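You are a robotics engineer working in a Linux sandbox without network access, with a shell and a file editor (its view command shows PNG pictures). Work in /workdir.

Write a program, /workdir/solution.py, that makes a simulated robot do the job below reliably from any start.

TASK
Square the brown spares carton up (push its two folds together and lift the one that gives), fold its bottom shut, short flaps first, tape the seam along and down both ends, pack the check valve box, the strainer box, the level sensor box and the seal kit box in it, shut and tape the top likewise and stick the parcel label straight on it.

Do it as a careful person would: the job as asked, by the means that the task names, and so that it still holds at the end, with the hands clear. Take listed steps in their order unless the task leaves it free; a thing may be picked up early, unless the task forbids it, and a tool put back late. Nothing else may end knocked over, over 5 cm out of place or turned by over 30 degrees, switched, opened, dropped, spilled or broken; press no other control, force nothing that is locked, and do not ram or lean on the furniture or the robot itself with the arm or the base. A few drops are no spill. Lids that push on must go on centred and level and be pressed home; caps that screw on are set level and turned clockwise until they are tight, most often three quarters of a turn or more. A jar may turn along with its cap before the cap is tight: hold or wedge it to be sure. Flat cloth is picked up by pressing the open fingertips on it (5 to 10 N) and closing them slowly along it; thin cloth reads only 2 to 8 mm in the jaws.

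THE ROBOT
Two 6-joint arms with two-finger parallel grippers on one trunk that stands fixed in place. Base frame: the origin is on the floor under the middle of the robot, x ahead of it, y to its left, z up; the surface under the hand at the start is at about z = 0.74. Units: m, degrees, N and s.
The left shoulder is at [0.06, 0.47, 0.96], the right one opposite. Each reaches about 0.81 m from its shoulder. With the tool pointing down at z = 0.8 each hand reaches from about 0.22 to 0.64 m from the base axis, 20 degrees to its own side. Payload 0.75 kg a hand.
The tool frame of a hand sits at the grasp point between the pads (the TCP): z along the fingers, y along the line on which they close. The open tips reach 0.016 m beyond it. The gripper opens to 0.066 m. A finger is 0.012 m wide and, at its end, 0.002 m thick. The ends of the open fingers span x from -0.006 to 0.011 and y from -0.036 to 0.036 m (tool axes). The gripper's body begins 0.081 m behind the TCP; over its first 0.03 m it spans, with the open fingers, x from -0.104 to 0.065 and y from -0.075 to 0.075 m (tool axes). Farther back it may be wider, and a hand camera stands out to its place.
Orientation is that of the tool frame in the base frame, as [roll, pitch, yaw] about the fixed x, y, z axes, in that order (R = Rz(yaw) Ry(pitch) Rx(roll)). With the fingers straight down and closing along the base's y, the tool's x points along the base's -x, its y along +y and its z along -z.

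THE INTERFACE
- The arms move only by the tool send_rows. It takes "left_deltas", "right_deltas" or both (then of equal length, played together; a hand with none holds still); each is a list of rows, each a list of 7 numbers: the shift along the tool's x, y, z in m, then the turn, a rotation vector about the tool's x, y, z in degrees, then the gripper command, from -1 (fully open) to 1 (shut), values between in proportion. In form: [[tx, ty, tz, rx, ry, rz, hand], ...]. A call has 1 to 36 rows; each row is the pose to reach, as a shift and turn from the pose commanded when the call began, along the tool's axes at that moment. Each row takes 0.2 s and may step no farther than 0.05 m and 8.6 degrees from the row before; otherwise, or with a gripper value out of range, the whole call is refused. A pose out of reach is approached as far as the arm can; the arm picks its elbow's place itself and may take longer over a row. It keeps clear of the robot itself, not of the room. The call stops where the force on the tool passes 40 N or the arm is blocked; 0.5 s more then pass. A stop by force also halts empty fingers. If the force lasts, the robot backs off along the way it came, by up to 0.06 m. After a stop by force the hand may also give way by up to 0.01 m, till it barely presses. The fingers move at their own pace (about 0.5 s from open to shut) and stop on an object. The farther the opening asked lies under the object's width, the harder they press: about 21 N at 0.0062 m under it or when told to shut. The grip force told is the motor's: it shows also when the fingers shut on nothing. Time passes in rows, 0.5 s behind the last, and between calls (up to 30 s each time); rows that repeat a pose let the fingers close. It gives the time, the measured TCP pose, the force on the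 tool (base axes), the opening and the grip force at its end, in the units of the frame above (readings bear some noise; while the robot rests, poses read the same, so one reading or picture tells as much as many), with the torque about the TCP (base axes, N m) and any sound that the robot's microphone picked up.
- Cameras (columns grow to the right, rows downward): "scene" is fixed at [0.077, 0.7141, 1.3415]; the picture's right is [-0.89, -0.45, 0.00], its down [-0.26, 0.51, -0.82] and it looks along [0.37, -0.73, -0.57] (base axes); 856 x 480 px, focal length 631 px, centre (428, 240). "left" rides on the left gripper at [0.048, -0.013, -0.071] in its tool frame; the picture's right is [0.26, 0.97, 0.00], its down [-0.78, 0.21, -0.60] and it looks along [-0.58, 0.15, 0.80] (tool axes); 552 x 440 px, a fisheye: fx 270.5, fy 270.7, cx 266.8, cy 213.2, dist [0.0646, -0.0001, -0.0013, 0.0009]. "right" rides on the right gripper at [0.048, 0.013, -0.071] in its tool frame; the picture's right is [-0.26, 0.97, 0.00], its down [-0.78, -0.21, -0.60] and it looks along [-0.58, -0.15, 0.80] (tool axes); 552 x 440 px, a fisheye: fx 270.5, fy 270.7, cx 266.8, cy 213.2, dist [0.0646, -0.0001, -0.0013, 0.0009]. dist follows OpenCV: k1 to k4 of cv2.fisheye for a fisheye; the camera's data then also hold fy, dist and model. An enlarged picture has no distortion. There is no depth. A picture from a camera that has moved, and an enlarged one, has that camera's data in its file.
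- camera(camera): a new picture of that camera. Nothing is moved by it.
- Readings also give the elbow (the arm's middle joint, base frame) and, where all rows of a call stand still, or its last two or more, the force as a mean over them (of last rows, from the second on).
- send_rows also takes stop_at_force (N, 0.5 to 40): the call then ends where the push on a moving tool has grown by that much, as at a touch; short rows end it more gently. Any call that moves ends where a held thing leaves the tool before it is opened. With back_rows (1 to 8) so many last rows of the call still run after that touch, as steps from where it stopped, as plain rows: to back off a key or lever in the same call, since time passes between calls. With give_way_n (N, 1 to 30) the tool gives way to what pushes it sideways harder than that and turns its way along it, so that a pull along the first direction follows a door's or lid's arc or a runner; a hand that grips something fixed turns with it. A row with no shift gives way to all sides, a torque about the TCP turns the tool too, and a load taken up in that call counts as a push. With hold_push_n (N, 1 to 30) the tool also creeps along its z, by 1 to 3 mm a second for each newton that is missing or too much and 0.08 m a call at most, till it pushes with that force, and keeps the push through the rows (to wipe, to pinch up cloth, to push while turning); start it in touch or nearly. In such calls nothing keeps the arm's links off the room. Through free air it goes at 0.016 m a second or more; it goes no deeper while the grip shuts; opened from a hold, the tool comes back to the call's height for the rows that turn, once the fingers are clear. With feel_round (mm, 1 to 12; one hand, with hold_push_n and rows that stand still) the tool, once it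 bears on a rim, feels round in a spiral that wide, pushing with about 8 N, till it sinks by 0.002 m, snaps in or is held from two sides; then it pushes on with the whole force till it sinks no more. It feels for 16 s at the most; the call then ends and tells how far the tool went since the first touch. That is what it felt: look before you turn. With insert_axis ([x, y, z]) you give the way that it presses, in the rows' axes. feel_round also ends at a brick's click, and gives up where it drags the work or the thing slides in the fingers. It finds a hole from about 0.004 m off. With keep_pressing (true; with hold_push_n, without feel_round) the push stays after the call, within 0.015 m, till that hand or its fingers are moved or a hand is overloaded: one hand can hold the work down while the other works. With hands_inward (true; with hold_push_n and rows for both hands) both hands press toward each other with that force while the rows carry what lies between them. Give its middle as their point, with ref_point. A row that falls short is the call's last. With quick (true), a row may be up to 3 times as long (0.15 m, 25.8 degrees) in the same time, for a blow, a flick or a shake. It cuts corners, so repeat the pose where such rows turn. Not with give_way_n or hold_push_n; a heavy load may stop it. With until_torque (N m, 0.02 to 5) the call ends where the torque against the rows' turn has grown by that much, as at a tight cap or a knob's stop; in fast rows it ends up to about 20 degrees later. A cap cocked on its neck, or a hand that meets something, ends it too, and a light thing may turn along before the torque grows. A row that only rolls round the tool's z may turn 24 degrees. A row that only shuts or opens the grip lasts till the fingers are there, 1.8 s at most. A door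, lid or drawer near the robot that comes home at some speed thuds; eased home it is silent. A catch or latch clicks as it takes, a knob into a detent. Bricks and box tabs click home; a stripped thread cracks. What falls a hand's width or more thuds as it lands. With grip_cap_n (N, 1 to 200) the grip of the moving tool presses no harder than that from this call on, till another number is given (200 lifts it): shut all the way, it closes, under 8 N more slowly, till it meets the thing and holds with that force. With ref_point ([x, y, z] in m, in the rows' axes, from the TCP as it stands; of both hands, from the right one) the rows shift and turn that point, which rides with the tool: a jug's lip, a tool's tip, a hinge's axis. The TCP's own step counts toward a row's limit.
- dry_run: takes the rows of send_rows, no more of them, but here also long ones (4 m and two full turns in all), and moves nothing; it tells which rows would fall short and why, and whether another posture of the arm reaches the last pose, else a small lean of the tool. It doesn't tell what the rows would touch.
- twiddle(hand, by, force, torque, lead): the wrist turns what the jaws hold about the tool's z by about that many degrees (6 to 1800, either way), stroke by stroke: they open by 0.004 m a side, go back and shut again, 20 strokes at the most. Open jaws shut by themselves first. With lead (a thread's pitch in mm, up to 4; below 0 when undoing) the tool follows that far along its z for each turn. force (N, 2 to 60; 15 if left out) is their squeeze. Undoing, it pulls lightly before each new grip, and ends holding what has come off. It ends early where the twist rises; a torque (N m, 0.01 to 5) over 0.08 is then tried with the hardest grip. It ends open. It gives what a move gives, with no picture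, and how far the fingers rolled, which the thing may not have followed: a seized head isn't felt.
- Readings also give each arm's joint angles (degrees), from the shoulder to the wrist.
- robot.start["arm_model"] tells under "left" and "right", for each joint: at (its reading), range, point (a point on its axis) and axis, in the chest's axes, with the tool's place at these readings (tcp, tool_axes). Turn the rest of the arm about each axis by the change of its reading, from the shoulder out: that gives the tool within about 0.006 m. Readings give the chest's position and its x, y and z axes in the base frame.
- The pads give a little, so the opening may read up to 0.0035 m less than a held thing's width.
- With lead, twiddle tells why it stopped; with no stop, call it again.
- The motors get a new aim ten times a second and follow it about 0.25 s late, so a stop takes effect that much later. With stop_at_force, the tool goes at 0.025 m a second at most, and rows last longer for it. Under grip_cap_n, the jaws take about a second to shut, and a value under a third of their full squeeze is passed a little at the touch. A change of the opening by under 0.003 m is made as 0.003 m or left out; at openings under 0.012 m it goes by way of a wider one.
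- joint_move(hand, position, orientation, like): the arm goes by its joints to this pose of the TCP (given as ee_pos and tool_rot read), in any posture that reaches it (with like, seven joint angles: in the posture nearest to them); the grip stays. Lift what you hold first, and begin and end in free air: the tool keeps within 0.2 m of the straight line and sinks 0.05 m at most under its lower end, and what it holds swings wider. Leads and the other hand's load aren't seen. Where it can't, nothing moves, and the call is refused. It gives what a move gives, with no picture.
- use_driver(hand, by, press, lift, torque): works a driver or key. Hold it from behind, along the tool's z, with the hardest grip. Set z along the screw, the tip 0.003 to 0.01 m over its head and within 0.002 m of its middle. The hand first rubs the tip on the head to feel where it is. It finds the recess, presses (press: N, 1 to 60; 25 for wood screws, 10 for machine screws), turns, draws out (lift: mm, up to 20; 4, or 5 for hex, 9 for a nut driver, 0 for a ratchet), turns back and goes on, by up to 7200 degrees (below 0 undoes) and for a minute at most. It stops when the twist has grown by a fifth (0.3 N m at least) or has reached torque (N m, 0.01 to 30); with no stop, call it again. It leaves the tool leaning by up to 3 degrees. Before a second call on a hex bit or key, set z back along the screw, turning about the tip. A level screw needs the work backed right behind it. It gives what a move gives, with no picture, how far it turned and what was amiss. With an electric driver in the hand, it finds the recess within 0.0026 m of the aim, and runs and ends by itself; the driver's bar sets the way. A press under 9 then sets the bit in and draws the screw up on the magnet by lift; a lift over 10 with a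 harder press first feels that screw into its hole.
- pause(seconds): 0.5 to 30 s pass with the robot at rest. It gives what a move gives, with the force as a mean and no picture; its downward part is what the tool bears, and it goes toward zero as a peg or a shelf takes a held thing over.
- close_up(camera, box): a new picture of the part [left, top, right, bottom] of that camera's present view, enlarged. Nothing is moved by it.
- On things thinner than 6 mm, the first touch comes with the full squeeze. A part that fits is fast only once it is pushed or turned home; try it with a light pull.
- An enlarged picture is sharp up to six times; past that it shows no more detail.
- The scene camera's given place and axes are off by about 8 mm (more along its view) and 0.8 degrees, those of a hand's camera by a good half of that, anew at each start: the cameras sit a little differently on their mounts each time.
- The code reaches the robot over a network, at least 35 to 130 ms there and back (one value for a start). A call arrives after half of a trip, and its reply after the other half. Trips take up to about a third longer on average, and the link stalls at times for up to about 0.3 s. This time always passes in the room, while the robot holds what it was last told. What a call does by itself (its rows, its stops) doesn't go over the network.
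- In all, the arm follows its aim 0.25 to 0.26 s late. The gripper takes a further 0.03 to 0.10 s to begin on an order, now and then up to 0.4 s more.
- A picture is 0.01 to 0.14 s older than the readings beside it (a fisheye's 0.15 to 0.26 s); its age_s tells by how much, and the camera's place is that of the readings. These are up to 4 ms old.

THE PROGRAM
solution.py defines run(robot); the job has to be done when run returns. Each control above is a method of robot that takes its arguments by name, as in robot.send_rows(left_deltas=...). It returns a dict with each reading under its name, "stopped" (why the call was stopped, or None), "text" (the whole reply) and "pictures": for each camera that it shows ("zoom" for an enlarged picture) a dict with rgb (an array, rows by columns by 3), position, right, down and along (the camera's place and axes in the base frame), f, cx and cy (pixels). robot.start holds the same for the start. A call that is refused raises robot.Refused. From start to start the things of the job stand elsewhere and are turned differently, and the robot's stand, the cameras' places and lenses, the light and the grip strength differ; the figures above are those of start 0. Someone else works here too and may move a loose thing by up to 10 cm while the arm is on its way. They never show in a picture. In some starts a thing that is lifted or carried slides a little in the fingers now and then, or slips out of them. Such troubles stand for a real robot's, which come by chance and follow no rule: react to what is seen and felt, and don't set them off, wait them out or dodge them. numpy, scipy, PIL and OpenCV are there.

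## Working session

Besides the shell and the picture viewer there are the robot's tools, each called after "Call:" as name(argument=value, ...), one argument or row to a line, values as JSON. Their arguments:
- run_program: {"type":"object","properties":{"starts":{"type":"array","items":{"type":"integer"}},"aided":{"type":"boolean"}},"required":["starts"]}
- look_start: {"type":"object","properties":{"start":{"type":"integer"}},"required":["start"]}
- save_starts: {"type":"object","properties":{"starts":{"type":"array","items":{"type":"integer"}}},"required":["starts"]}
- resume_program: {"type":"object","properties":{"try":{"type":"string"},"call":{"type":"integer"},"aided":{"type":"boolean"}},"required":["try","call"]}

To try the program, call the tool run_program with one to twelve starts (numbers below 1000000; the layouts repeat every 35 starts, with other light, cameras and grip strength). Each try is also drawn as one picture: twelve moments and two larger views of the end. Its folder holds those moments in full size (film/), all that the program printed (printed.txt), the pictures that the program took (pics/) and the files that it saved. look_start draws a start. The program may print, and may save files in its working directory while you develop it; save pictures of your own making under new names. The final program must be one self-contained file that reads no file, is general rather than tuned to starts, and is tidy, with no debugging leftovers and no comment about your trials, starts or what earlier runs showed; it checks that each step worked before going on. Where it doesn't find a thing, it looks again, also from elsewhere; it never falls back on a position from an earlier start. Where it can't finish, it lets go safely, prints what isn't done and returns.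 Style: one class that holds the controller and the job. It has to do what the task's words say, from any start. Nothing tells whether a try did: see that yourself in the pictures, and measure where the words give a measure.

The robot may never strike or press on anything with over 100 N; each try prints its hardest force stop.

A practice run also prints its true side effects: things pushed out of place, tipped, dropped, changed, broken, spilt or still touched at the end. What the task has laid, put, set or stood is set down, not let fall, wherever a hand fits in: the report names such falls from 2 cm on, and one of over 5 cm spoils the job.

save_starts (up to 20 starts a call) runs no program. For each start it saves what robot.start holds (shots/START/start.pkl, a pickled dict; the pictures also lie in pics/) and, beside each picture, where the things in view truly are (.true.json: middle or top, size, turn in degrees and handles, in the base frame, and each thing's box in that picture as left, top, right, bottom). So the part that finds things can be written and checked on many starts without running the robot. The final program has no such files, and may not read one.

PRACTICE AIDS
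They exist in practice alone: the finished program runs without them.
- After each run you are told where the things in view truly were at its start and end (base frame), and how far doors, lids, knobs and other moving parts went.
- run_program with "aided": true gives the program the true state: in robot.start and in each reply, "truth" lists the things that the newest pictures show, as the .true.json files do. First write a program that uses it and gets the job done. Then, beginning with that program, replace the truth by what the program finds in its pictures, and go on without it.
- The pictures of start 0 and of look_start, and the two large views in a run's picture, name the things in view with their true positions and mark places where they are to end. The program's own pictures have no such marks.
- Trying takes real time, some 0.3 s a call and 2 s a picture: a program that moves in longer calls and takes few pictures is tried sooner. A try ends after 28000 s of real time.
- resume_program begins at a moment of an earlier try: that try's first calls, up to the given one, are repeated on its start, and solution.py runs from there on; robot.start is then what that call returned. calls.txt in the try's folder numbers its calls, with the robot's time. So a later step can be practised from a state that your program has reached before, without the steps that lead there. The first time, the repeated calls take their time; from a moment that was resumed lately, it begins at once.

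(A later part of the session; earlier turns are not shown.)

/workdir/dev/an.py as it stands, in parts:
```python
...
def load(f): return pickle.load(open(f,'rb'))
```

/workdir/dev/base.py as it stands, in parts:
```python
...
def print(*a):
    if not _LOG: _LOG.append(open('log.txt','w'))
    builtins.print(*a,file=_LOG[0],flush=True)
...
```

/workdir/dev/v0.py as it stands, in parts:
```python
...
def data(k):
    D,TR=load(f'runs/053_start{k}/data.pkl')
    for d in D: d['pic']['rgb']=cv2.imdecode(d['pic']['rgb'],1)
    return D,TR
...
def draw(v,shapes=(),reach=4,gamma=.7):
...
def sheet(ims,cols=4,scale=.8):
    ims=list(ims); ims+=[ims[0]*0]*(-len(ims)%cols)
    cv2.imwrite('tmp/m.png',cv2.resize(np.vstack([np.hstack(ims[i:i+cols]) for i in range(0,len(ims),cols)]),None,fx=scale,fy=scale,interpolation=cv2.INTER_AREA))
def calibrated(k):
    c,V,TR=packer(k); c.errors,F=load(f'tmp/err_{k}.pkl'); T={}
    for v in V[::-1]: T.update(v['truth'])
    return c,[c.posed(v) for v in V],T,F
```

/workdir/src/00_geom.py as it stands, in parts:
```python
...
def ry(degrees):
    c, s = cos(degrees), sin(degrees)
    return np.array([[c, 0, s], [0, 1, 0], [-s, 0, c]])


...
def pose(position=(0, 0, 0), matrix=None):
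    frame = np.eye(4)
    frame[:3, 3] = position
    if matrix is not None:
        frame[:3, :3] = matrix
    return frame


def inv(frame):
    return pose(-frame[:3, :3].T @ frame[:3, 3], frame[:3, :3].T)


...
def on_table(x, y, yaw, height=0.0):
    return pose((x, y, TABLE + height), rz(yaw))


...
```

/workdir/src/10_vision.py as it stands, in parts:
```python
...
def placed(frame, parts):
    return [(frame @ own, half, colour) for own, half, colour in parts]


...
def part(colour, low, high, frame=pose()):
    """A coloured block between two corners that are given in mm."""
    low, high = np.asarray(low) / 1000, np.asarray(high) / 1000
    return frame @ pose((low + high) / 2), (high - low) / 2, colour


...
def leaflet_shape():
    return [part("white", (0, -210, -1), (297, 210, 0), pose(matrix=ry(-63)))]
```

```bash
cd /workdir && cat src/60_tape.py src/65_label.py dev/devtail.py dev/truthful.py dev/consts.py dev/y1.py
```

```text
    # ---- taping

    @staticmethod
    def gun_grip(gun):
        return gun @ pose((-0.045, -0.017, -0.004), aim(vec(cos(48), 0, -sin(48)), vec(1, 0, 0)))

    def take_gun(self):
        grip = self.gun_grip(self.gun)
        self.approach("right", [shifted(grip, UP * 0.12), grip, shifted(grip, UP * 0.22)], gap=0.05)
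        self.settle("right")
        self.glide(right=grip, step=0.01)
        self.settle("right")
        self.jaws(right=0)
        self.blocks.pop("gun", None)
        self.hold_gun(pose((-0.047, -0.012, -0.008), aim(vec(cos(36), 0, -sin(36)), vec(1, 0, 0))))
        self.glide(right=shifted(grip, UP * 0.22), step=0.015, rest=2)

    def hold_gun(self, held):
        """Notes how the gun sits in the right hand: held is the tool's pose in the gun's frame."""
        self.held = held
        self.load["right"] = (GUN_MASS, carry(inv(held), (0.02, 0, 0)))
        self.tip["right"] = carry(inv(held), ROLLER)
        self.cargo["right"] = carry(inv(held), GUN_OUTLINE)

    def put_gun_back(self):
        grip = self.gun_grip(self.gun)
        self.approach("right", [shifted(grip, UP * 0.15), grip])
        self.glide(right=shifted(grip, UP * 0.05))
        self.settle("right")
        self.glide(right=grip, step=0.005)
        self.load["right"], self.tip["right"], self.cargo["right"] = None, np.zeros(3), np.zeros((0, 3))
        self.jaws(right=0.05)
        self.back_off("right", UP * 0.12)
        self.set_gun(self.gun)

    def set_gun(self, gun):
        self.gun = gun
        self.blocks["gun"] = block(gun, GUN_OUTLINE.min(0), GUN_OUTLINE.max(0))

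    def tape_seam(self, side):
        """Rolls one strip up the right end, along the seam and down the left end, and cuts it."""
        carton, shut, r = self.carton, SHUT[side], ROLLER_RADIUS
        along = carton[:3, 0]

        def roller(x, z, lean):
            """The gun is slanted where the reach ends, and leans less where the hand would meet the robot's plate."""
            slant = 0
            for _ in range(40):
                axes = rz(slant) @ aim(vec(0, 1, 0), vec(-sin(lean), 0, -cos(lean)))
                tool = carton @ tool_at((x, 0, shut + z), axes, ROLLER) @ self.held
                q = inverse("right", tool, None, -360)
                if abs(slant) < 12 and (stretch("right", tool) > 0.58 or q[1] > 66):
                    slant += np.sign(lean)
                elif lean > 68 and q is not None and carry(
                        self.command_for("right", q, 0), hand_points())[:, 2].min() < PLATE:
                    lean -= 1
                else:
                    break
            return tool

        def corner(z):
            return carton @ tool_at((0.06, -0.06, shut + z), leaning(52, -38, "under"), (0.006, 0, TIP))

        def roll(stations, push, step=0.005):
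            self.glide(right=[roller(*station) for station in stations], step=step, twist=3, pushes={"right": push})

        def bite(end, z, lean, push):
            """Presses the roller on an end wall till the tape is heard to run. Gives the roller's place."""
            for inward in (0.004, 0.008, 0.012, 0.017):
                roll([(end * (wall - inward), z, lean)], push, step=0.002)
                if "rip" in self.heard:
                    break
            return end * (wall - inward)

        wall, depth, first, last = END + r, 0.036, -55, 82
        course = [(-wall - 0.04, 0.06, -30), (-wall - 0.025, -depth, first), (-wall, 0.03, -30), (0, r, 0),
                  (wall, r, 40), (wall, 0, last), (wall, -depth, last), (wall, -depth, 35)]
        self.approach("right", [roller(*station) for station in course])
        self.settle("right")
        self.check_held_gun()
        self.glide(right=roller(*course[1]), step=0.012)
        self.settle("right")
        roll([(-wall - 0.004, -depth, first)], along * 0, step=0.004)
        self.heard = []
        x = bite(-1, -depth, first, along * 3 + UP)
        roll([(x, -0.02, -58), (x, 0.003, first)], along * 3 + UP * 2, step=0.004)
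        roll([(-wall, 0.02, -45), (-END - 0.005, 0.026, -25)], along * 2)
        roll([(-END + 0.012, r + 0.003, -12)], -UP * 6 + along * 2)
        roll([(-0.015, r, -8)], -UP * 6 + along * 2, step=0.006)
        self.back_off("left", UP * 0.02)
        self.glide(left=[corner(0.025), corner(0.005)], gaps={"left": 0})
        self.glide(left=corner(0), step=0.002, pushes={"left": -UP * 12})
        roll([(0.05, r, 10), (END - 0.01, r, 32), (END + 0.006, r, 38)], -UP * 6 + along * 2, step=0.006)
        roll([(wall + 0.008, 0.004, 60), (wall + 0.012, -0.018, last)], -UP)
        self.heard = []
        roll([(wall, -0.022, last)], -along * 4 - UP, step=0.002)
        x = bite(1, -0.028, last, -along * 4 - UP)
        roll([(x - 0.003, z, last) for z in (-0.038, -0.048)], -along * 4 - UP, step=0.003)
        roll([(wall, -0.042, 50), (wall, -0.04, 30)], -along * 4)
        roll([(wall + 0.04, -0.04, 25)], along * 0, step=0.008)
        roll([(wall + 0.04, 0.04, 15), (0.05, 0.09, 0), (-0.08, 0.1, -10)], along * 0, step=0.02)
        self.back_off("left", UP * 0.05)

    # ---- the label

    def set_feeder(self, label, feeder):
        """Both frames have x along the label, toward its free end."""
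        self.label, self.feeder = label, feeder
        self.blocks["feeder"] = block(feeder, (-0.06, -0.06, -LABEL_HEIGHT), (0.06, 0.06, 0.002))

    def stick_label(self):
        """Peels the label off by its free end, lays it on the carton along the seam and rubs it down."""
        half, top = LABEL[1] / 2, SHUT["top"]

        def pinch(hand, frame, back=0.0, rise=0.0, tilt=70):
            return frame @ tool_at((half - 0.017 + back, 0, rise), leaning(tilt, 0), (0, 0, TIP))

        spot = self.carton @ pose((0.004, -0.024, top))
        way = [(self.label, 0.06, 0.05), (self.label, 0.035), (self.label,), (self.label, 0.02, 0.09)]
        pinch = self.line_up(pinch, way, {"left": 0.022})
        self.glide(left=pinch("left", *way[1]), step=0.012)
        self.settle("left")
        self.glide(left=pinch("left", self.label), step=0.005)
        self.settle("left")
        self.jaws(left=0)
        self.glide(left=[pinch("left", self.label, 0, 0.02), pinch("left", self.label, 0.02, 0.09)], step=0.005)
        self.cargo["left"] = np.array([(x, y, 0.11) for x in (-0.038, 0.038) for y in (-0.04, 0.04)])
        self.approach("left", [pinch("left", spot, 0, 0.1), pinch("left", spot)])
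        self.glide(left=pinch("left", spot, 0, 0.06), step=0.01)
        self.settle("left")
        self.glide(left=pinch("left", spot, 0, 0.025), step=0.005)
        self.glide(left=pinch("left", spot, 0, 0.007), step=0.004)
        self.settle("left")
        self.cargo["left"] = np.zeros((0, 3))

        def fingers(x, y, z):
            return spot @ tool_at((x, y, z), leaning(8, 90, "under"), (0.002, 0, TIP))

        def dab(x, y, force):
            self.glide(right=fingers(x, y, 0.012), pushes={"right": np.zeros(3)})
            self.glide(right=fingers(x, y, 0), step=0.004, pushes={"right": -UP * force})

        self.approach("right", [fingers(-0.008, 0, 0.08), fingers(-0.008, 0, 0)], gap=0.03)
        self.glide(right=fingers(-0.008, 0, 0.03))
        self.settle("right")
        dab(-0.008, 0, 12)
        self.jaws(left=0.008)
        self.glide(left=[pinch("left", spot, 0.03, 0.006), pinch("left", spot, 0.06, 0.01)], step=0.004)
        self.glide(left=pinch("left", spot, 0.1, 0.08))
        for x, y in ((0.031, 0), (0.031, 0.023), (-0.031, 0.023), (-0.031, -0.023), (0.031, -0.023)):
            self.back_off("right", UP * 0.015)
            dab(x, y, 7)
        self.back_off("right", UP * 0.06)

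# ======== development only
from scipy.optimize import least_squares
import time,signal,pickle,builtins,base64,zlib,traceback
np.set_printoptions(precision=4, suppress=True, linewidth=200)
_T0=time.time(); _LOG=[]
def log(*a):
    if not _LOG: _LOG.append(open('log.txt','w'))
    builtins.print(*a,file=_LOG[0],flush=True)
def keep(name,obj): pickle.dump(obj,open(name+'.pkl','wb'))
def thing(tr,n): return [t for t in tr if t['name']==n][0]
import sys
FAKE=0; PAUSE=[]; WATCH=[]; SPY=[]; SPLIT=[99]; ONLY=[]
def brief(truth):
    o=[];c=''
    for t in truth or []:
        n=t['name'].replace('brown spares carton','C')
        if 'now' in t: o.append(f"{''.join(w[0] for w in n.split()[1:])}={t['now']:.0f}")
        elif n=='C': c+=f"C={t['centre']} yaw {t['yaw']} tilt {t['tilt']} "
        elif any(w in n for w in WATCH): c+=f"{n.split()[-1]}={t['centre']} y{t['yaw']} t{t['tilt']} "
    return c+' '.join(sorted(o))
class Dev(CartonPacker):
    n=0; limit=2400
    def call(s,name,**kw):
        if time.time()-_T0>s.limit: raise SystemExit('watchdog')
        signal.alarm(400)
        r=super().call(name,**kw); s.n+=1
        if 'short' in r.get('text','') or 'reach' in r.get('text',''): log('TEXT',s.n,[l for l in r['text'].splitlines() if 'short' in l or 'reach' in l],[k for k in r if not k.startswith(('left_','right_'))])
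        if name=='pause' and PAUSE and not MOCK: spy(s,'pause')
        if r.get('stopped'): log('STOP',s.n,r['stopped'][:90])
        for k in r:
            if 'sound' in k or 'hear' in k: log('SOUND',s.n,r[k])
        return r
    def glide(s,*a,**k):
        f=sys._getframe(1)
        while f.f_code.co_name in('both','roll','back_off'): f=f.f_back
        tag=f'{f.f_code.co_name[:6]}{f.f_lineno-f.f_code.co_firstlineno}'
        n=max([len(w) for w in a if isinstance(w,list)]+[1])
        for i in range(0,n,SPLIT[0]):
            super().glide(*([w[i:i+SPLIT[0]] for w in a] if n>SPLIT[0] else a),**k)
            if SPY and not MOCK and (not ONLY or ONLY[0](tag)): SPY[0](s,tag)
    def show(s,tag='',*hands):
        for h in hands or SIDE:
            M=s.where(h); C=s.aimed(h)
            log(f"[{s.n}] {tag} {h[0]} p={M[:3,3].round(3)} e={np.round(1000*(M[:3,3]-C[:3,3])).astype(int)} a={turn_of(M@inv(C)).round(1)} F={np.round(s.reading[h+'_ft_force']).astype(int)} o={s.opening(h)} q={s.read_joints(h).round().astype(int)}")
    def snap(s,tag,X=None,half=.3,cam='scene'):
        if cam!='scene' or X is None: r=s.call('camera',camera=cam); p=r['pictures'][cam]
        else:
            v=s.scene0; u=project(v,X); hx=np.clip(half*v['f']/np.linalg.norm(X-v['pose'][:3,3]),72,420); hy=hx*.56
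            x=np.clip(u[0],hx,856-hx); y=np.clip(u[1],hy,480-hy)
            r=s.call('close_up',camera='scene',box=[int(x-hx),int(y-hy),int(x+hx),int(y+hy)]); p=r['pictures']['zoom']
        cv2.imwrite(f's{s.n:04d}_{tag}.jpg',p['rgb'][...,::-1]); s.truth=r.get('truth'); log(f'    [{s.n}]',tag,brief(s.truth))
        v=s.view_of(cam,p); keep(f's{s.n:04d}',(v,s.truth)); return v
    def mark(s,name):
        keep('state_'+name,{**{k:v for k,v in s.__dict__.items() if k not in('robot','reading')},'reading':{k:v for k,v in s.reading.items() if k not in('pictures','truth','text')}}); log('== mark',name,'call',s.n,'t',s.reading['time_s'],'wall',int(time.time()-_T0))
def begin(robot):
    signal.alarm(400)
    c=Dev.__new__(Dev)
    if STATE:
        c.__dict__.update(pickle.loads(zlib.decompress(base64.b64decode(STATE)))); c.robot=robot; c.reading={**c.reading,**robot.start}
        for k,v in dict(heard=[],cargo={h:np.zeros((0,3)) for h in SIDE},things={},blocks={"table": block(pose(), (0, -2, 0), (2, 2, TABLE)),"stand": block(pose(), (-1, -0.7, 0), (0.18, 0.7, 0.83))}).items(): c.__dict__.setdefault(k,v)
        if not hasattr(c,'gap'): c.gap={h:(1-c.grip[h])*.033 for h in SIDE}; c.push={h:np.zeros(3) for h in SIDE}; c.tip={h:np.zeros(3) for h in SIDE}
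    else:
        c.__init__(robot); c.scene0=c.view_of('scene',robot.start['pictures']['scene']); c.truth0=robot.start.get('truth')
        c.which=int(np.argmin([np.linalg.norm(np.array(p)-c.scene0['told'][:3,3]) for p in CAMS]))
        if c.which in CAL:
            for h in SIDE:
                b=np.array(CAL[c.which][h]); c.offset[h]=b[:6]; c.flex[h]=b[12:18]; c.mount_error[h]=nudge(b[6:12])
    return c
def peek(c,tag,X,w=170):
    u=project(c.scene0,X); h=int(w*.6); x=int(np.clip(u[0],w,856-w)); y=int(np.clip(u[1],h,480-h))
    r=c.call('close_up',camera='scene',box=[x-w,y-h,x+w,y+h]); c.truth=r.get('truth'); log(f'    [{c.n}]',tag,brief(c.truth))
    cv2.imwrite(f's{c.n:04d}_{tag}.jpg',r['pictures']['zoom']['rgb'][...,::-1])
PARK=vec(-15,-10,80,0,90,0)
def gun_truth(c,guess):
    t=thing(c.truth,'blue tape gun')
    if 'handles' not in t: return guess
    d=np.array(t['handles'][0])-t['centre']
    def res(x):
        R=guess[:3,:3]@turn(x); h=np.hypot(*R[:2,0])
        return [*(1000*(R@vec(-.0935,-.017,0)-d)),wrap(heading(R[:,0])-t['yaw'])*h*2,2*(np.degrees(np.arccos(R[2,2]))-t['tilt']),*(x*.02)]
    return pose(t['centre'],guess[:3,:3]@turn(least_squares(res,np.zeros(3)).x))

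import os; MOCK=bool(os.environ.get('MOCKRUN'))
def stand_truth(c):
    t=thing(c.truth,'brown spares carton'); w=[x['now'] for x in c.truth if x['name'].endswith(('left wall','right wall'))]; th=w[0] if w else 90
    R=rz(t['yaw']+180); return pose(vec(*t['centre'][:2],TABLE)+R@vec(-.075*cos(th),-.075*sin(th),0),R)

def guarded(f):
    def run(robot):
        try: f(robot)
        except (Trouble,AssertionError):
            if MOCK: raise
            log('FAILED',''.join(traceback.format_exc().splitlines(True)[-1:]))
    return run
# truth in place of perception
def carton_truth(c,guess):
    """table frame under the carton's middle, x along the seam as near to the guess as can be"""
    peek(c,'k',carry(guess,(0,0,.12)),230)
    if MOCK: return guess
    T={t['name'].replace('brown spares carton','').strip():t for t in c.truth}
    t=T['']; yaw=yaw_of(guess)+wrap(t['yaw']-yaw_of(guess),180); R=rz(yaw)
    if 'back wall' in T: m=(np.array(t['centre'])+T['back wall']['centre'])/2
    else: m=np.array(t['centre'])-R[:,1]*.0735*np.sign((np.array(t['centre'])-guess[:3,3])@R[:,1])
    K=on_table(m[0],m[1],yaw); log('carton',m.round(3),round(yaw,1),'off',(1000*(inv(guess)@K)[:2,3]).round(),round(yaw-yaw_of(guess),1)); return K
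def spy(c,tag):
    peek(c,tag,carry(c.carton,(0,0,.15)),200); K=c.carton
    o=' '.join(f"{h[0]}e{(1000*(c.where(h)-c.aimed(h))[:3,3]@K[:3,:3]).round().astype(int)}" for h in SIDE)
    if c.load['right'] and any(t['name']=='blue tape gun' for t in c.truth):
        G=inv(K)@gun_truth(c,c.where('right')@inv(c.held))
        o+=f" roller {(1000*carry(G,ROLLER)).round().astype(int)} lean {np.degrees(np.arctan2(-G[0,0],-G[2,0])):.0f} side {np.degrees(np.arcsin(G[2,2])):.0f} yaw {np.degrees(np.arcsin(G[0,2])):.0f}"
    else:
        t=[t for t in c.truth if t['name']=='brown spares carton']
        if t: o+=f" C{t[0]['centre']} y{t[0]['yaw']} t{t[0]['tilt']}"
    log(tag,o)
def _held(c):
    c.snap('hang',cam='right')
    if MOCK: return
    G=gun_truth(c,c.where('right')@inv(c.held)); new=inv(G)@c.where('right'); log('held',new[:3,3].round(3),turn_of(new@inv(c.held)).round(1)); c.hold_gun(new)
Dev.check_held_gun=_held
def obstacles(c):
    for t in c.truth0:
        if 'box' in t['name'] or 'feeder' in t['name']:
            h=np.array(t['size'])/2; F=pose(t['centre'],rz(t['yaw'])); c.blocks[t['name'].replace(' box','')]=block(F,-h,h); c.things[t['name'].replace(' box','')]=F
def end_views(c,side):
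    for hand in SIDE:
        if c.load[hand]: continue
        s=SIDE[hand]; T=c.carton@pose((s*.19,0,SHUT[side]+.06),leaning(20,OWN_END[hand],'under'))
        c.approach(hand,[T],gap=JAW); c.snap('wall',cam=hand)

def box_truth(c,name):
    peek(c,'b',c.things[name][:3,3],200)
    for t in c.truth:
        if t['name']==name+' box': c.set_box(name,pose(t['centre'],rz(t['yaw']))); return
    log('not seen',name)
def packed(c):
    T=c.carton@pose((.03,0,.26),leaning(25,0,'under')); c.approach('left',[T],gap=JAW); c.snap('in',cam='left')
    for t in c.truth:
        if 'box' in t['name']: log('   ',t['name'],(1000*carry(inv(c.carton),t['centre'])).round(),wrap(t['yaw']-yaw_of(c.carton),180).round(),t['tilt'])
Dev.find_box=box_truth
def label_truth(c):
    T={t['name']:t for t in c.truth0}; t=T['parcel label']; L=pose(t['centre'],rz(t['yaw']-90))
    F=pose((*T['label feeder']['centre'][:2],.815),L[:3,:3]) if 'label feeder' in T else L@pose((-.026,0,0))
    c.set_feeder(L,F); c.blocks.pop('label feeder',None)
def setup14(c):
    c.table_edge,c.table_end=.22,.45; label_truth(c); c.set_gun(on_table(.494,-.589,12,GUN_HEIGHT))
    c.blocks['leaflet']=block(on_table(.8,-.25,-3),(-.11,-.23,0),(.11,.23,.25))
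    for t in c.truth0:
        if t['name'].endswith(' box'): c.set_box(t['name'][:-4],pose(t['centre'],rz(t['yaw'])))
    t=thing(c.truth0,'brown spares carton'); K=getattr(c,'carton',None); B=c.blocks.get('carton'); c.set_flat(on_table(*t['centre'][:2],t['yaw']+180)); c.plan_places()
    log('places',[(*F[:2,3].round(3),round(yaw_of(F))) for F in(c.flat_place,c.bench,c.tape_place)])
    if K is not None: c.carton=K; c.blocks['carton']=B
CAL={30: {'left': [-0.65, 0.79, 0.09, 0.23, 1.97, -0.46, 2.11, 1.85, -2.69, -0.25, 0.01, -0.02, -0.0, -0.09, -0.14, -0.11, -0.1, 0.19], 'right': [-0.05, 2.18, -1.76, -1.53, 2.17, -2.88, 4.22, 3.59, -15.69, -0.63, -0.05, -0.19, -0.0, -0.11, 0.07, -0.96, -0.7, -0.76]}, 22: {'left': [0.43, -0.36, 0.69, -0.19, -0.33, 1.51, -3.18, 3.73, 4.14, 0.37, 0.08, 0.09, 0.0, 0.01, -0.25, 0.61, 0.11, 0.72], 'right': [-0.09, 0.71, -0.39, 0.42, 0.63, -4.2, 0.19, -0.85, 0.55, 0.17, -0.1, -0.12, 0.0, -0.02, -0.06, -0.31, -0.21, -0.15]}, 14: {'left': [0.58, -0.22, 1.03, -0.86, -2.23, -0.92, 3.86, 2.25, -0.79, -0.61, -0.46, -0.09, -0.0, 0.02, -0.19, 0.15, -0.25, 0.01], 'right': [0.62, -0.85, 0.48, -0.82, -2.02, 0.84, 1.01, -4.38, 0.82, -0.76, 0.16, 0.33, -0.0, 0.11, 0.08, 0.95, 0.08, -4.02]}}
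CAMS=[[0.077, 0.7141, 1.3415], [0.1516, 0.6439, 1.4839], [0.4058, 0.1607, 1.768], [0.3802, -0.6895, 1.4028], [0.1908, -1.0585, 1.4827], [0.2421, -0.7127, 1.3831], [0.2588, 0.6485, 1.5671], [0.2337, -0.939, 1.8064], [0.1541, -0.7482, 1.5186], [0.1368, -0.6807, 1.5743], [0.1962, -1.221, 1.5693], [0.1661, -0.6226, 1.4372], [0.1839, 0.708, 1.3158], [0.1741, -0.7194, 1.5527], [0.1921, -0.6053, 1.6755], [0.341, -0.6055, 1.6348], [0.1232, -0.7792, 1.4431], [0.32, -0.5511, 1.6178], [-0.1148, 0.5717, 1.8365], [0.4311, -0.8419, 1.4006], [0.2328, -0.7606, 1.8752], [-0.0338, -0.8363, 2.2295], [0.3823, -0.648, 1.5871], [0.3024, -0.65, 1.4962], [0.183, -0.793, 1.401], [0.1738, -0.705, 1.4972], [0.2677, -0.7618, 1.3927], [0.2364, -0.8176, 1.4168], [0.2576, -0.8022, 1.3904], [0.404, -0.668, 1.435], [0.1314, 0.6923, 1.4912], [0.2175, -0.8176, 1.4174], [0.442, -0.7556, 1.4862], [-0.4317, 0.6002, 1.6137], [0.064, 0.6332, 1.8964]]
def again(c,h,half=(.115,.08)): c.set_carton(carton_truth(c,c.carton),h,half)
def flaps(c):
    T={t['name'][20:]:t['now'] for t in c.truth if 'now' in t}; return T
@guarded
def run(robot):
    c=begin(robot); go=[FROM]
    def at(name):
        if go[0]==name or go[0]==1: go[0]=1; return True
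    if at('splayed'):
        c.tape_place=on_table(.365,-.23,136)
        for n in BOXES:
            c.pack(n); again(c,.175,(.115,.125))
        packed(c); c.mark('packed')
    if at('packed'):
        SPY[:]=[spy]; PAUSE[:]=[1]; c.fold_short_flaps('top'); PAUSE[:]=[]; SPY[:]=[]; again(c,.175,(.115,.125)); c.mark('shorts')
    if at('shorts'):
        SPY[:]=[spy]; c.fold_long_flaps('top',c.tape_place,(-38,-42)); SPY[:]=[]; again(c,.1); c.mark('hold')
    if at('hold'):
        c.take_gun(); c.mark('gun')
    if at('gun'):
        ONLY[:]=[lambda t:int(t[6:]) in(35,37,45,46,47,48)]; SPY[:]=[spy]; c.tape_seam('top'); SPY[:]=[]; ONLY[:]=[]; again(c,.1); c.mark('taped')
    if at('taped'):
        c.put_gun_back(); c.park('right'); c.mark('back')
    if at('back'):
        WATCH[:]=['parcel']; SPY[:]=[spy]; c.stick_label(); SPY[:]=[]; c.park('left'); c.park('right'); again(c,.1); c.approach('right',[c.carton@pose((0,.05,.2),leaning(15,90,'under'))],gap=JAW); c.snap('end',cam='right'); c.mark('label')
```

```bash
cd /workdir && cat dev/t2.py dev/v0.py dev/c1.py dev/mock.py dev/an.py dev/lay.py lg2 lg3 mt
```

```text
exec(open('/workdir/dev/v0.py').read())
ALL=np.arange(0,360,15.)
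for k in map(int,sys.argv[1:]):
    c,V,T,F=calibrated(k); t=T['brown spares carton']; G=F@inv(on_table(*t['centre'][:2],t['yaw']+180)); W=V[:4]; o=f'{k}'; shapes=[]
    jobs=[('flat',flat_shape(),0,((.2,-.35),(.62,.1)),np.arange(45,136,7.5),.025,'brown spares carton',180),('feeder',feeder_shape(),.075,((.3,-.1),(.8,.5)),ALL,.018,'parcel label',-90),
      ('gun',gun_shape(),.029,((.25,-.8),(.75,-.2)),ALL,.014,'blue tape gun',0),('leaflet',leaflet_shape(),0,((.55,-.6),(.9,.2)),np.arange(-15,16,7.5),.025,'carton leaflet',90)]
    jobs+=[(n,box_shape(n),BOXES[n][2]/2,((.2,-.2),(.72,.52)),ALL,.009,n+' box',0) for n in BOXES]
    for n,parts,h,area,yaws,step,tn,dy in jobs:
        t0=time.time(); R=[]; A=grid(*area,step); t=T[tn]
        if n in BOXES: A=A[distances(list(c.blocks[b] for b in('carton','feeder','leaflet')),A+UP*(TABLE+.005)).min(0)>.008]
        for g in search(parts,h,W,A,yaws,step):
            x,met,d=fit(lambda *x:placed(on_table(*x,h),parts),g,(step,step,8),W,(12,6,3) if step>.01 else (6,3)); cv=cover(skin(parts,step/2),on_table(*x,h),W)[0]; R.append((met*cv,met,cv,x))
        R.sort(key=lambda r:-r[0]); _,met,cv,x=R[0]; X=on_table(*x,h); Tr=G@on_table(*t['centre'][:2],t['yaw']+dy,h)@pose((-.0965*(n=='leaflet'),0,0)); e=inv(Tr)@X
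        alt=max([r[0] for r in R if np.hypot(*(r[3]-x)[:2])>.015 or abs(wrap(r[3][2]-x[2]))>15]+[0])
        o+=f" |{n[:4]} {e[0,3]*1000:.0f},{e[1,3]*1000:.0f},{yaw_of(e):.0f} {met*100:.0f}/{cv*100:.0f}/{alt*100:.0f} {time.time()-t0:.0f}s"; shapes.append(placed(X,parts))
        if n=='flat': c.set_flat(X)
        if n=='feeder': c.set_feeder(X,X@pose((-.026,0,0)))
        if n=='leaflet': c.blocks['leaflet']=block(X,(0,-.21,0),(.4,.21,.2))
    print(o,flush=True)
sheet([draw(v,shapes) for v in W],2,1.5)
exec(open('/workdir/dev/an.py').read())
def data(k):
    D,TR=load(f'runs/053_start{k}/data.pkl')
    for d in D: d['pic']['rgb']=cv2.imdecode(d['pic']['rgb'],1)
    return D,TR
STARTS=[0,2,4,8,11,18,19,21,27,31,33,34]
class Replay:
    def __init__(s,D):
        s.start={**D[0]['reading'],'pictures':{}}
        for h in SIDE:
            d=[x for x in D if x['hand']==h][0]
        s.D=D
def packer(k):
    D,TR=data(k); st=load(f'shots/{k}/start.pkl')
    class R: start=st
    c=CartonPacker(R); V=[]
    for d in D:
        R.camera=staticmethod(lambda camera,d=d:{**d['reading'],'pictures':{camera:d['pic']}})
        v=c.look(d['hand']); v['tag']=d['tag']; v['rgb']=d['pic']['rgb']; v['truth']={t['name']:t for t in d['truth']}; v['told']=camera_pose(d['pic']); V.append(v)
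    return c,V,TR
def draw(v,shapes=(),reach=4,gamma=.7):
    im=((v['rgb'][...,::-1]/255.)**gamma*255).astype(np.uint8).copy(); im[np.isnan(v['shown'][...,0])]//=2
    for parts in shapes:
        eye=v['pose'][:3,3]; numbers,places,directions=rims(parts,max(.004,.025*np.linalg.norm(parts[0][0][:3,3]-eye)))
        spots,across=crossings(v,points_of(parts,numbers,places),directions)
        seen=np.array([colours_along(parts,eye,rays(v,spots+across*off)) for off in(-3.5,-.1,.1,3.5)]); shown=(seen[0]==seen[1])&(seen[2]==seen[3])&(seen[0]!=seen[3])
        for p in spots[shown]: cv2.circle(im,tuple((p*16).astype(int).tolist()),20,(0,0,255),-1,cv2.LINE_AA,4)
        for p in match_edges(parts,v,reach)[2]: cv2.circle(im,tuple((p*16).astype(int).tolist()),14,(0,255,255),-1,cv2.LINE_AA,4)
    return im
def sheet(ims,cols=4,scale=.8):
    ims=list(ims); ims+=[ims[0]*0]*(-len(ims)%cols)
    cv2.imwrite('tmp/m.png',cv2.resize(np.vstack([np.hstack(ims[i:i+cols]) for i in range(0,len(ims),cols)]),None,fx=scale,fy=scale,interpolation=cv2.INTER_AREA))
def calibrated(k):
    c,V,TR=packer(k); c.errors,F=load(f'tmp/err_{k}.pkl'); T={}
    for v in V[::-1]: T.update(v['truth'])
    return c,[c.posed(v) for v in V],T,F
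SIGHT=unit(vec(-.36,0,.93))
def sighting(c,hand,target,distance,axes):
    return tool_at(target,axes,c.mount[hand][:3,3]+SIGHT*distance)
def varied(c,hand,target,count):
    options=[]
    for tilt,d in ((10,.36),(25,.25),(35,.45),(45,.33),(60,.27),(60,.45)):
        for toward in range(0,360,30):
            for roll in range(0,360,60):
                T=sighting(c,hand,target,d,leaning(tilt,toward)@rz(roll))
                for path in postures(hand,[T]):
                    if abs(path[0][3])<110 and c.effort(hand,path,())<.1 and c.room(hand,path[0])[-1]>.03: options.append(path[0])
    w=vec(1,2,2,.5,1,.4); options=np.array(options); chosen=[c.goal[hand]]
    for _ in range(count): chosen.append(options[cdist(options*w,np.array(chosen)*w).min(1).argmax()])
    order=[chosen.pop(0)]
    while chosen: order.append(chosen.pop(int(np.argmin([np.abs(q-order[-1]).max() for q in chosen]))))
    log(hand,len(options),np.array(order[1:]).round().astype(int).tolist())
    return order[1:]
@guarded
def run(robot):
    c=Dev(robot); D=[]; TR={t['name']:t for t in robot.start['truth']}
    def shot(hand,tag):
        r=c.call('camera',camera=hand); p=dict(r['pictures'][hand]); p['rgb']=cv2.imencode('.png',p['rgb'])[1]
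        for t in r['truth']: TR[t['name']]=t
        D.append(dict(hand=hand,tag=tag,pic=p,reading={k:v for k,v in c.reading.items() if k not in('pictures','text','truth')},truth=r['truth']))
    c.blocks['unknown']=block(pose(),(0,-1,0),(1,1,TABLE+.08)); c.blocks['far']=block(pose(),(.62,-1,0),(1,1,1.05))
    try:
        for hand,y in (('right',-.36),('left',.2)):
            for x in (.3,.49):
                c.approach(hand,[pose((x,y,1.08),leaning(0,180,'under'))]); shot(hand,'survey')
            if hand=='right': c.park(hand)
        t=TR['brown spares carton']; c.set_flat(on_table(*t['centre'][:2],t['yaw']+180)); mid=carry(c.carton,(-.075,0,0))
        for hand in ('left','right'):
            for q in varied(c,hand,mid,8): c.travel(hand,q); shot(hand,'cal')
            if hand=='left': c.park(hand)
        del c.blocks['unknown'],c.blocks['far']
        t=TR.get('blue tape gun',dict(centre=[.5,-.55,.769],yaw=10)); G=pose(t['centre'],rz(t['yaw'])); c.approach('right',[shifted(c.gun_grip(G),UP*.12)],gap=.05); shot('right','gun'); c.park('right')
        t=TR['parcel label']; L=pose(t['centre'],rz(t['yaw']-90)); c.set_feeder(L,L@pose((-.026,0,0)))
        for n in BOXES: t=TR[n+' box']; c.set_box(n,pose(t['centre'],rz(t['yaw'])))
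        for n in BOXES:
            cost,held=c.choose_grip(n,(15,0,28,40,50),leans=(0,12,-12))
            if held is not None:
                c.approach('left',[c.things[n]@held@pose((0,0,-.09))],gap=BOXES[n][1]+.02); shot('left',n)
        to=heading(SHOULDER['left']-L[:3,3])
        c.approach('left',*[[sighting(c,'left',L[:3,3],.2,leaning(tilt,to,'under'))] for tilt in (10,30,45)],gap=JAW); shot('left','label')
        c.approach('left',*[[L@tool_at((.1,0,.05),leaning(70,0),(0,0,TIP))@r] for r in ROLLS],gap=.022); shot('left','pinch')
    finally:
        keep('data',(D,TR)); log('t',c.reading['time_s'],'wall',time.time()-_T0)
# offline kinematic stand-in: python3 dev/mock.py START...   (runs solution.py in tmp/mock)
import sys,os,pickle,glob,json,runpy,signal,numpy as np,traceback
os.environ['MOCKRUN']='1'
from scipy.spatial.transform import Rotation
os.chdir('/workdir'); S=runpy.run_path('solution.py'); g=S['run'].__globals__; forward,inverse,pose,turn,inv=[g[k] for k in 'forward inverse pose turn inv'.split()]
class Refused(Exception): pass
class Mock:
    Refused=Refused
    def __init__(s,k):
        st=pickle.load(open(f'/workdir/shots/{k}/start.pkl','rb')); s.pics={c:st[c] for c in('scene','left','right')} if 'scene' in st else st['pictures']
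        tr={}
        for f in glob.glob(f'/workdir/shots/{k}/**/*.true.json',recursive=True):
            d=json.load(open(f)); d=d if isinstance(d,list) else d['things']
            for t in d: tr[t['name']]=t
        tr.setdefault('blue tape gun',dict(name='blue tape gun',centre={22:[.611,-.48,.769],14:[.493,-.593,.769]}.get(k,[.52,-.5,.769]),yaw={22:28}.get(k,12),tilt=0))
        s.truth=list(tr.values()); s.r={k:v for k,v in st.items() if k not in s.pics}; s.t=0; s.rows=0
        s.q={h:np.delete(np.array(st[h+'_joint angles'],float),2) for h in('left','right')}; s.cmd={h:forward(h,s.q[h]) for h in s.q}; s.o={h:.066 for h in s.q}
        if g.get('STATE'):
            import zlib,base64; d=pickle.loads(zlib.decompress(base64.b64decode(g['STATE']))); s.cmd=dict(d['command']); s.truth=d.get('truth') or s.truth
            s.q={h:np.delete(np.array(d['reading'][h+'_joint angles'],float),2) for h in s.q}
        s.start=s.rep(pictures=s.pics,truth=s.truth)
    def rep(s,**kw):
        r=dict(s.r); r.update(stopped=None,time_s=s.t,text='')
        for h,q in s.q.items():
            T=forward(h,q); r[h+'_ee_pos']=T[:3,3].tolist(); r[h+'_tool_rot']=Rotation.from_matrix(T[:3,:3]).as_euler('xyz',degrees=True).tolist(); r[h+'_joint angles']=np.insert(q,2,0).tolist(); r[h+'_opening']=s.o[h]
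        r.update(kw); return r
    def send_rows(s,left_deltas=None,right_deltas=None,**kw):
        for h,rows in(('left',left_deltas),('right',right_deltas)):
            if not rows: continue
            assert 1<=len(rows)<=36; base=prev=s.cmd[h]
            for r in rows:
                T=base@pose(r[:3],turn(r[3:6])); d=inv(prev)@T
                if np.linalg.norm(d[:3,3])>.05 or np.linalg.norm(g['turn_of'](d))>8.6: raise Refused(f'row too long {h}')
                q=inverse(h,T,s.q[h],0)
                if q is None: print('  mock: unreachable',h,T[:3,3].round(3))
                else: s.q[h]=q
                prev=T; s.o[h]=(1-r[6])*.033
            s.cmd[h]=prev; n=len(rows)
        s.t+=.2*n+.6; return s.rep()
    def joint_move(s,hand,position,orientation,like=None):
        T=pose(position,Rotation.from_euler('xyz',orientation,degrees=True).as_matrix()); s.q[hand]=inverse(hand,T,np.delete(np.array(like),2),0); s.cmd[hand]=T; s.t+=1; return s.rep()
    def camera(s,camera): return s.rep(pictures={camera:s.pics[camera]},truth=s.truth)
    def close_up(s,camera,box): return s.rep(pictures={'zoom':s.pics[camera]},truth=s.truth)
    def pause(s,seconds): s.t+=seconds; return s.rep()
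os.makedirs('tmp/mock',exist_ok=True); os.chdir('tmp/mock')
for k in map(int,sys.argv[1:]):
    m=Mock(k)
    try: S['run'](m); print(k,'ok t=%.0f'%m.t)
    except Exception: print(k,'FAILED',''.join(traceback.format_exc().splitlines(True)[-7:]))
import sys,os,glob
sys.path.insert(0,'/workdir'); os.chdir('/workdir')
exec(''.join(open(f).read() for f in sorted(glob.glob('src/*.py')) if '99_' not in f)+open('dev/devtail.py').read()+open('dev/consts.py').read())
from tools_montage import montage
cv2.imwrite('tmp/m.png',np.zeros((8,8,3),np.uint8))
def load(f): return pickle.load(open(f,'rb'))
import glob,json,numpy as np
def layout(k):
    tr={}
    for f in glob.glob(f'/workdir/shots/{k}/**/*.true.json',recursive=True):
        d=json.load(open(f)); d=d if isinstance(d,list) else d['things']
        for t in d: tr[t['name']]=t
    return tr
if __name__=='__main__':
  print(layout(14).get('carton leaflet'), layout(14).get('parcel label'), layout(14).get('label feeder'), layout(0).get('carton leaflet'))
  for k in range(35):
    tr=layout(k); f=lambda n:('%.2f %5.2f %4d'%(*tr[n]['centre'][:2],tr[n]['yaw']) if n in tr else ' '*15)
    print('%2d'%k,'|'.join(f(n) for n in('brown spares carton','carton leaflet','blue tape gun','parcel label','label feeder')))
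#!/bin/bash
grep -v "^    \[" runs/$1/log.txt | sed -E 's/grip \[.*\] \[/[/; s/ q=.*//; s/ +/ /g' | cut -c1-${2:-110}
#!/bin/bash
cut -c1-170 runs/$1/log.txt | sed -E 's/C=.*tilt [0-9]+//; s/ +/ /g' | grep -v "^ \[[0-9]*\] [bk] " | awk '/^ \[/{ $1="";$2=""; f=$0; next} {print $0, f; f=""}' | sed -E "s/ +/ /g; s/ ${2:-[lrbf]bf}=-?[0-9]+//g; s/ [rb]w=[0-9]+//g"
#!/bin/bash
# mt RUN cols scale n1 n2 ...   montage of the numbered snapshots (all if none) -> tmp/m.png
D=runs/$1; c=$2; s=$3; shift 3; F=""
if [ $# -eq 0 ]; then F=$(ls $D/s*.jpg); else for n in "$@"; do F="$F $(ls $D/s$(printf %04d $n)_*.jpg)"; done; fi
python3 tools_montage.py $c $s tmp/m.png $F
```

```bash
cd /workdir && export OMP_NUM_THREADS=1 && cat > dev/t4.py <<'E'
exec(open('/workdir/dev/v0.py').read())
ims=[]
for k in map(int,sys.argv[1:]):
    c,V,T,F=calibrated(k); t=T['brown spares carton']; G=F@inv(on_table(*t['centre'][:2],t['yaw']+180))
    TR=data(k)[1]; l=TR.get('carton leaflet') or T.get('carton leaflet'); print(k,l and (l['centre'],l['yaw'],l['size']))
    sh=[placed(G@on_table(*l['centre'][:2],l['yaw']+90)@pose((-.0965,0,0)),leaflet_shape())] if l else []
    ims+=[draw(v,sh) for v in V[:4]]
sheet(ims,4,.7)
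E
timeout 100 python3 dev/t4.py 0 4 11 21
```

```text
0 ([0.731, -0.167, 0.873], -93.0, [0.42, 0.193, 0.265])
4 ([0.777, -0.122, 0.873], -89.0, [0.42, 0.193, 0.265])
11 ([0.807, -0.057, 0.873], -91.0, [0.42, 0.193, 0.265])
21 ([0.789, -0.18, 0.873], -90.0, [0.42, 0.193, 0.265])
```

View /workdir/tmp/m.png

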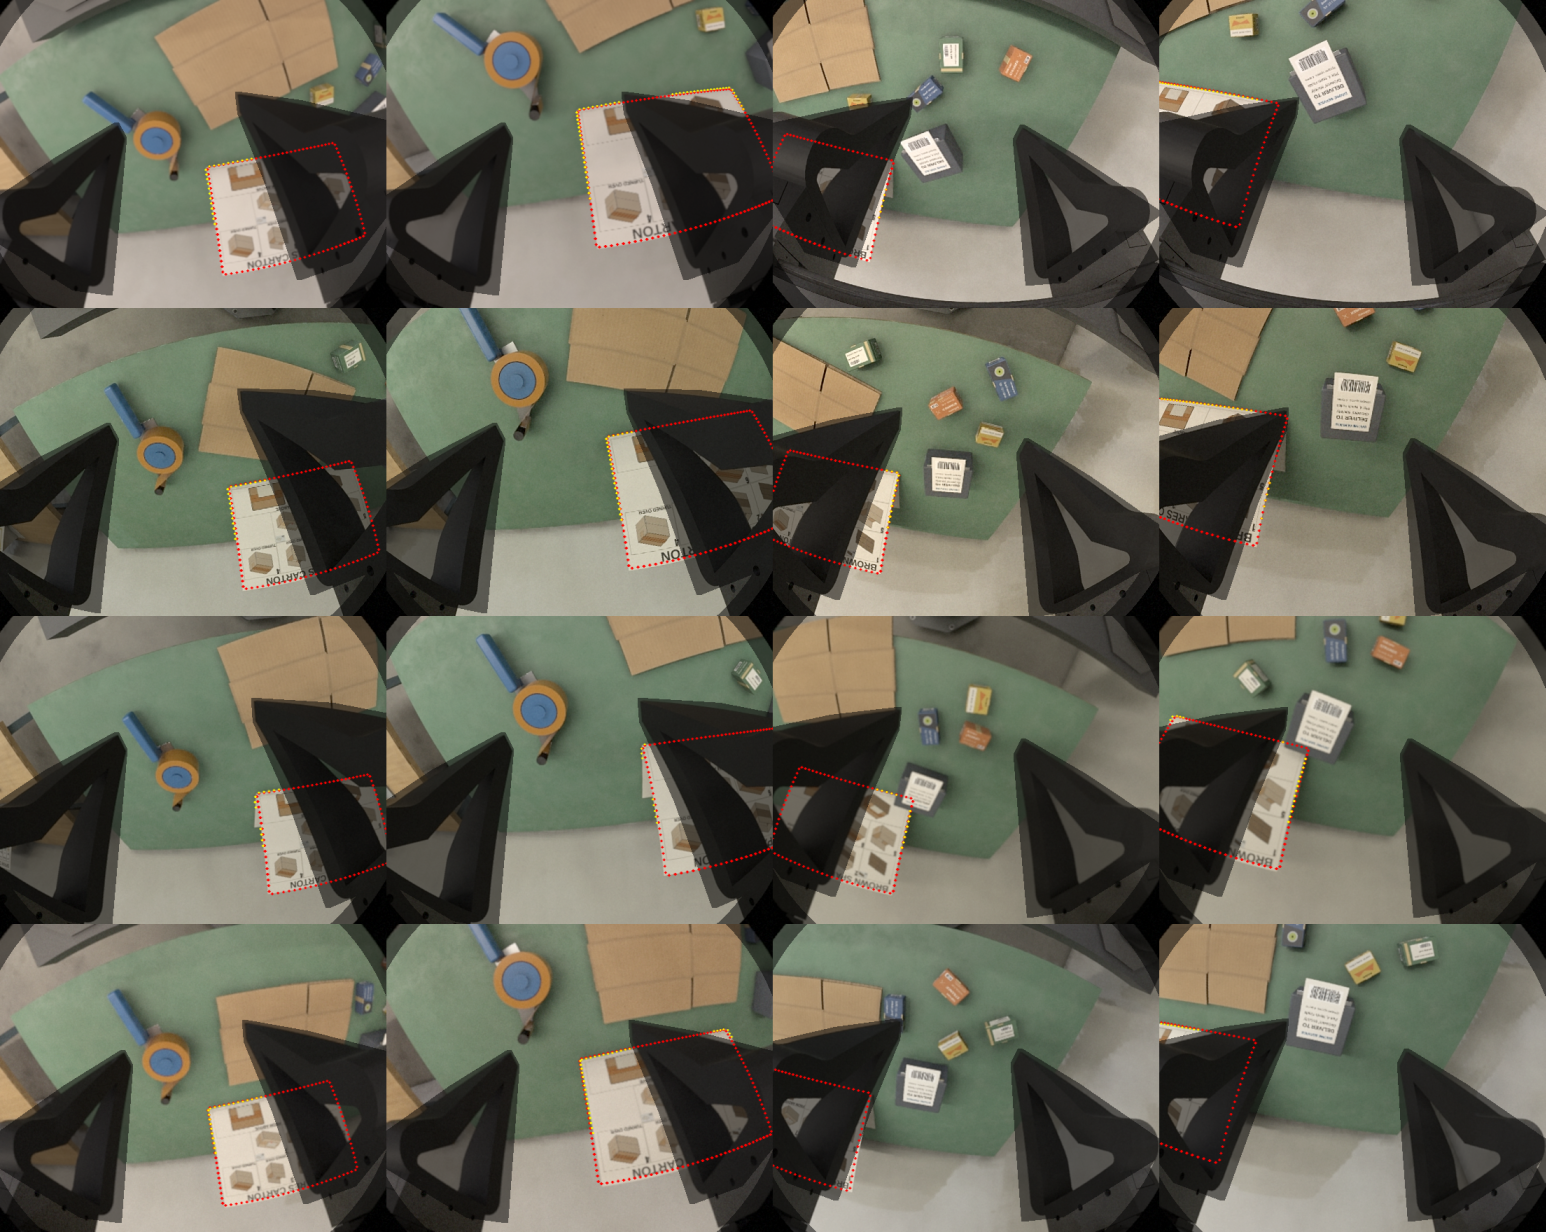

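```bash
cd /workdir && export OMP_NUM_THREADS=1 && python3 - <<'E'
s=open('src/10_vision.py').read()
s=s.replace('''    return [part("white", (0, -210, -1), (297, 210, 0), pose(matrix=ry(-63)))]
''','''    """Its lower part, and the bare table round its foot, which tells it from the wall."""
    board = pose(matrix=ry(-63))
    return [part("white", (0, -210, -1), (90, 210, 0), board), part("table", (-50, -260, -1), (0, 260, 0)),
            part("table", (0, 210, -1), (90, 260, 0), board), part("table", (0, -260, -1), (90, -210, 0), board)]
''')
open('src/10_vision.py','w').write(s)
s=open('dev/t2.py').read()
s=s.replace("c,V,T,F=calibrated(k);","c,V,T,F=calibrated(k); T={**data(k)[1],**T};").replace("t=T[tn]","t=T.get(tn,dict(centre=[0,0],yaw=0))")
open('dev/t2.py','w').write(s)
E
(timeout 550 python3 dev/t2.py 0 4 11 19 27 33 > tmp/a.txt 2>&1 &) ; timeout 550 python3 dev/t2.py 2 8 18 21 31 34; sleep 5; cat tmp/a.txt
```

```text
2 |flat 0,-0,0 97/93/33 1s |feed -1,2,0 77/61/1 1s |gun 30,-26,66 76/72/50 2s |leaf -91,-734,-106 52/78/3 0s |chec -1,0,2 46/67/6 1s |stra -2,-1,4 76/70/53 1s |leve -0,-1,-1 77/72/0 1s |seal -1,-1,-2 53/58/11 1s
8 |flat -0,-0,-0 90/93/37 1s |feed -90,-422,142 11/75/7 1s |gun -3,1,-0 86/74/50 1s |leaf 2,-6,-0 62/76/31 0s |chec -0,2,1 53/76/9 1s |stra -1,-3,177 79/68/54 1s |leve -1,-2,2 61/72/23 1s |seal -1,3,0 76/63/13 1s
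18 |flat 0,-0,-0 93/91/9 1s |feed -101,-525,112 14/73/8 1s |gun 68,-6,139 72/74/51 1s |leaf -2,-2,-0 66/77/26 0s |chec 234,165,66 17/69/10 1s |stra -0,-1,-179 81/71/57 1s |leve -0,-0,0 71/71/16 1s |seal -1,1,-0 77/54/13 1s
21 |flat -0,-1,-0 91/94/7 1s |feed 0,0,0 67/63/17 1s |gun 5,-0,1 85/78/40 1s |leaf 1,1,1 74/79/24 0s |chec 551,-14,41 16/68/5 1s |stra 0,-0,177 85/66/56 0s |leve -1,2,-2 60/71/18 0s |seal 1,-0,0 58/52/9 0s
31 |flat -0,-1,-0 91/92/5 1s |feed -234,-426,174 16/77/4 1s |gun 59,-20,111 58/61/33 2s |leaf -183,-688,-91 57/78/25 0s |chec -4,-1,1 43/70/10 1s |stra 0,-3,-179 78/66/52 1s |leve 3,0,-1 91/77/10 1s |seal 1,-2,-1 73/61/12 1s
34 |flat 1,-1,0 94/93/33 1s |feed -2,0,-1 64/61/22 1s |gun 71,-15,124 65/70/41 1s |leaf 3,-0,0 74/79/20 0s |chec -2,-1,-0 52/72/8 1s |stra 1,0,178 85/70/59 1s |leve -0,2,-0 69/72/16 1s |seal 1,-0,-1 72/53/15 1s
0 |flat 0,0,-0 97/92/35 1s |feed 0,2,-1 79/65/23 1s |gun -1,2,0 86/79/49 2s |leaf -2,-3,0 74/80/36 0s |chec -1,-0,1 54/73/5 1s |stra 1,-1,179 83/68/57 0s |leve -2,0,-1 80/76/19 0s |seal -1,1,1 68/60/11 0s
4 |flat 0,0,0 97/93/39 1s |feed 47,-289,111 2/63/1 1s |gun -0,0,0 85/80/50 1s |leaf 1,-2,0 80/79/24 0s |chec -58,-318,168 19/82/13 1s |stra 4,4,0 87/67/58 1s |leve 6,-2,-1 83/72/7 1s |seal 0,6,0 58/55/7 1s
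11 |flat 0,-0,0 96/93/6 1s |feed 0,3,-1 72/57/21 1s |gun -4,1,0 84/80/50 1s |leaf -5,-163,7 15/55/6 0s |chec 1,0,3 42/69/14 1s |stra 0,-1,170 63/71/40 1s |leve 1,-2,-2 75/77/12 1s |seal 1,0,0 66/58/8 1s
19 |flat -0,-0,-0 97/94/32 1s |feed -0,-0,-0 76/59/4 1s |gun 0,1,0 82/80/50 2s |leaf -135,-791,-90 71/78/31 0s |chec -0,-1,-2 53/74/9 2s |stra -4,7,-150 34/60/20 1s |leve 1,1,-1 82/73/0 2s |seal -1,1,1 58/55/9 1s
27 |flat 0,0,0 94/92/37 1s |feed -1,-0,1 70/64/23 1s |gun 4,2,1 75/80/48 1s |leaf 0,1,1 64/76/30 0s |chec 1,0,-1 55/75/9 1s |stra 2,-1,-1 86/67/57 1s |leve -0,1,-2 70/74/16 1s |seal 0,1,-1 80/65/14 1s
33 |flat -0,-1,-0 84/92/32 1s |feed -3,4,-1 82/62/2 1s |gun 2,1,1 85/78/52 1s |leaf -172,-728,-81 66/78/26 0s |chec 0,3,1 61/71/1 1s |stra -3,1,178 89/71/63 1s |leve 1,-3,-2 84/73/17 1s |seal -1,4,1 60/57/10 1s
```

```bash
cd /workdir && export OMP_NUM_THREADS=1 && timeout 100 python3 dev/t4.py 2 18 31 34; python3 - <<'E'
exec(open('/workdir/dev/lay.py').read().split("if __name__")[0])
import pickle
for k in (2,18,31,34):
    D,TR=pickle.load(open(f'runs/053_start{k}/data.pkl','rb'))
    print(k,[(d['tag'],t['centre'],t['yaw']) for d in D[:3] for t in d['truth'] if 'gun' in t['name']])
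E
```

```text
2 None
18 ([0.821, -0.217, 0.873], -83.0, [0.42, 0.193, 0.265])
31 None
34 ([0.737, -0.144, 0.873], -95.0, [0.42, 0.193, 0.265])
2 [('survey', [0.46, -0.481, 0.769], 12.0), ('survey', [0.46, -0.481, 0.769], 12.0), ('survey', [0.46, -0.481, 0.769], 12.0)]
18 [('survey', [0.504, -0.525, 0.769], 8.0), ('survey', [0.504, -0.525, 0.769], 8.0)]
31 [('survey', [0.429, -0.566, 0.769], 10.0), ('survey', [0.429, -0.566, 0.769], 10.0)]
34 [('survey', [0.47, -0.457, 0.769], -6.0), ('survey', [0.47, -0.457, 0.769], -6.0), ('survey', [0.47, -0.457, 0.769], -6.0)]
```

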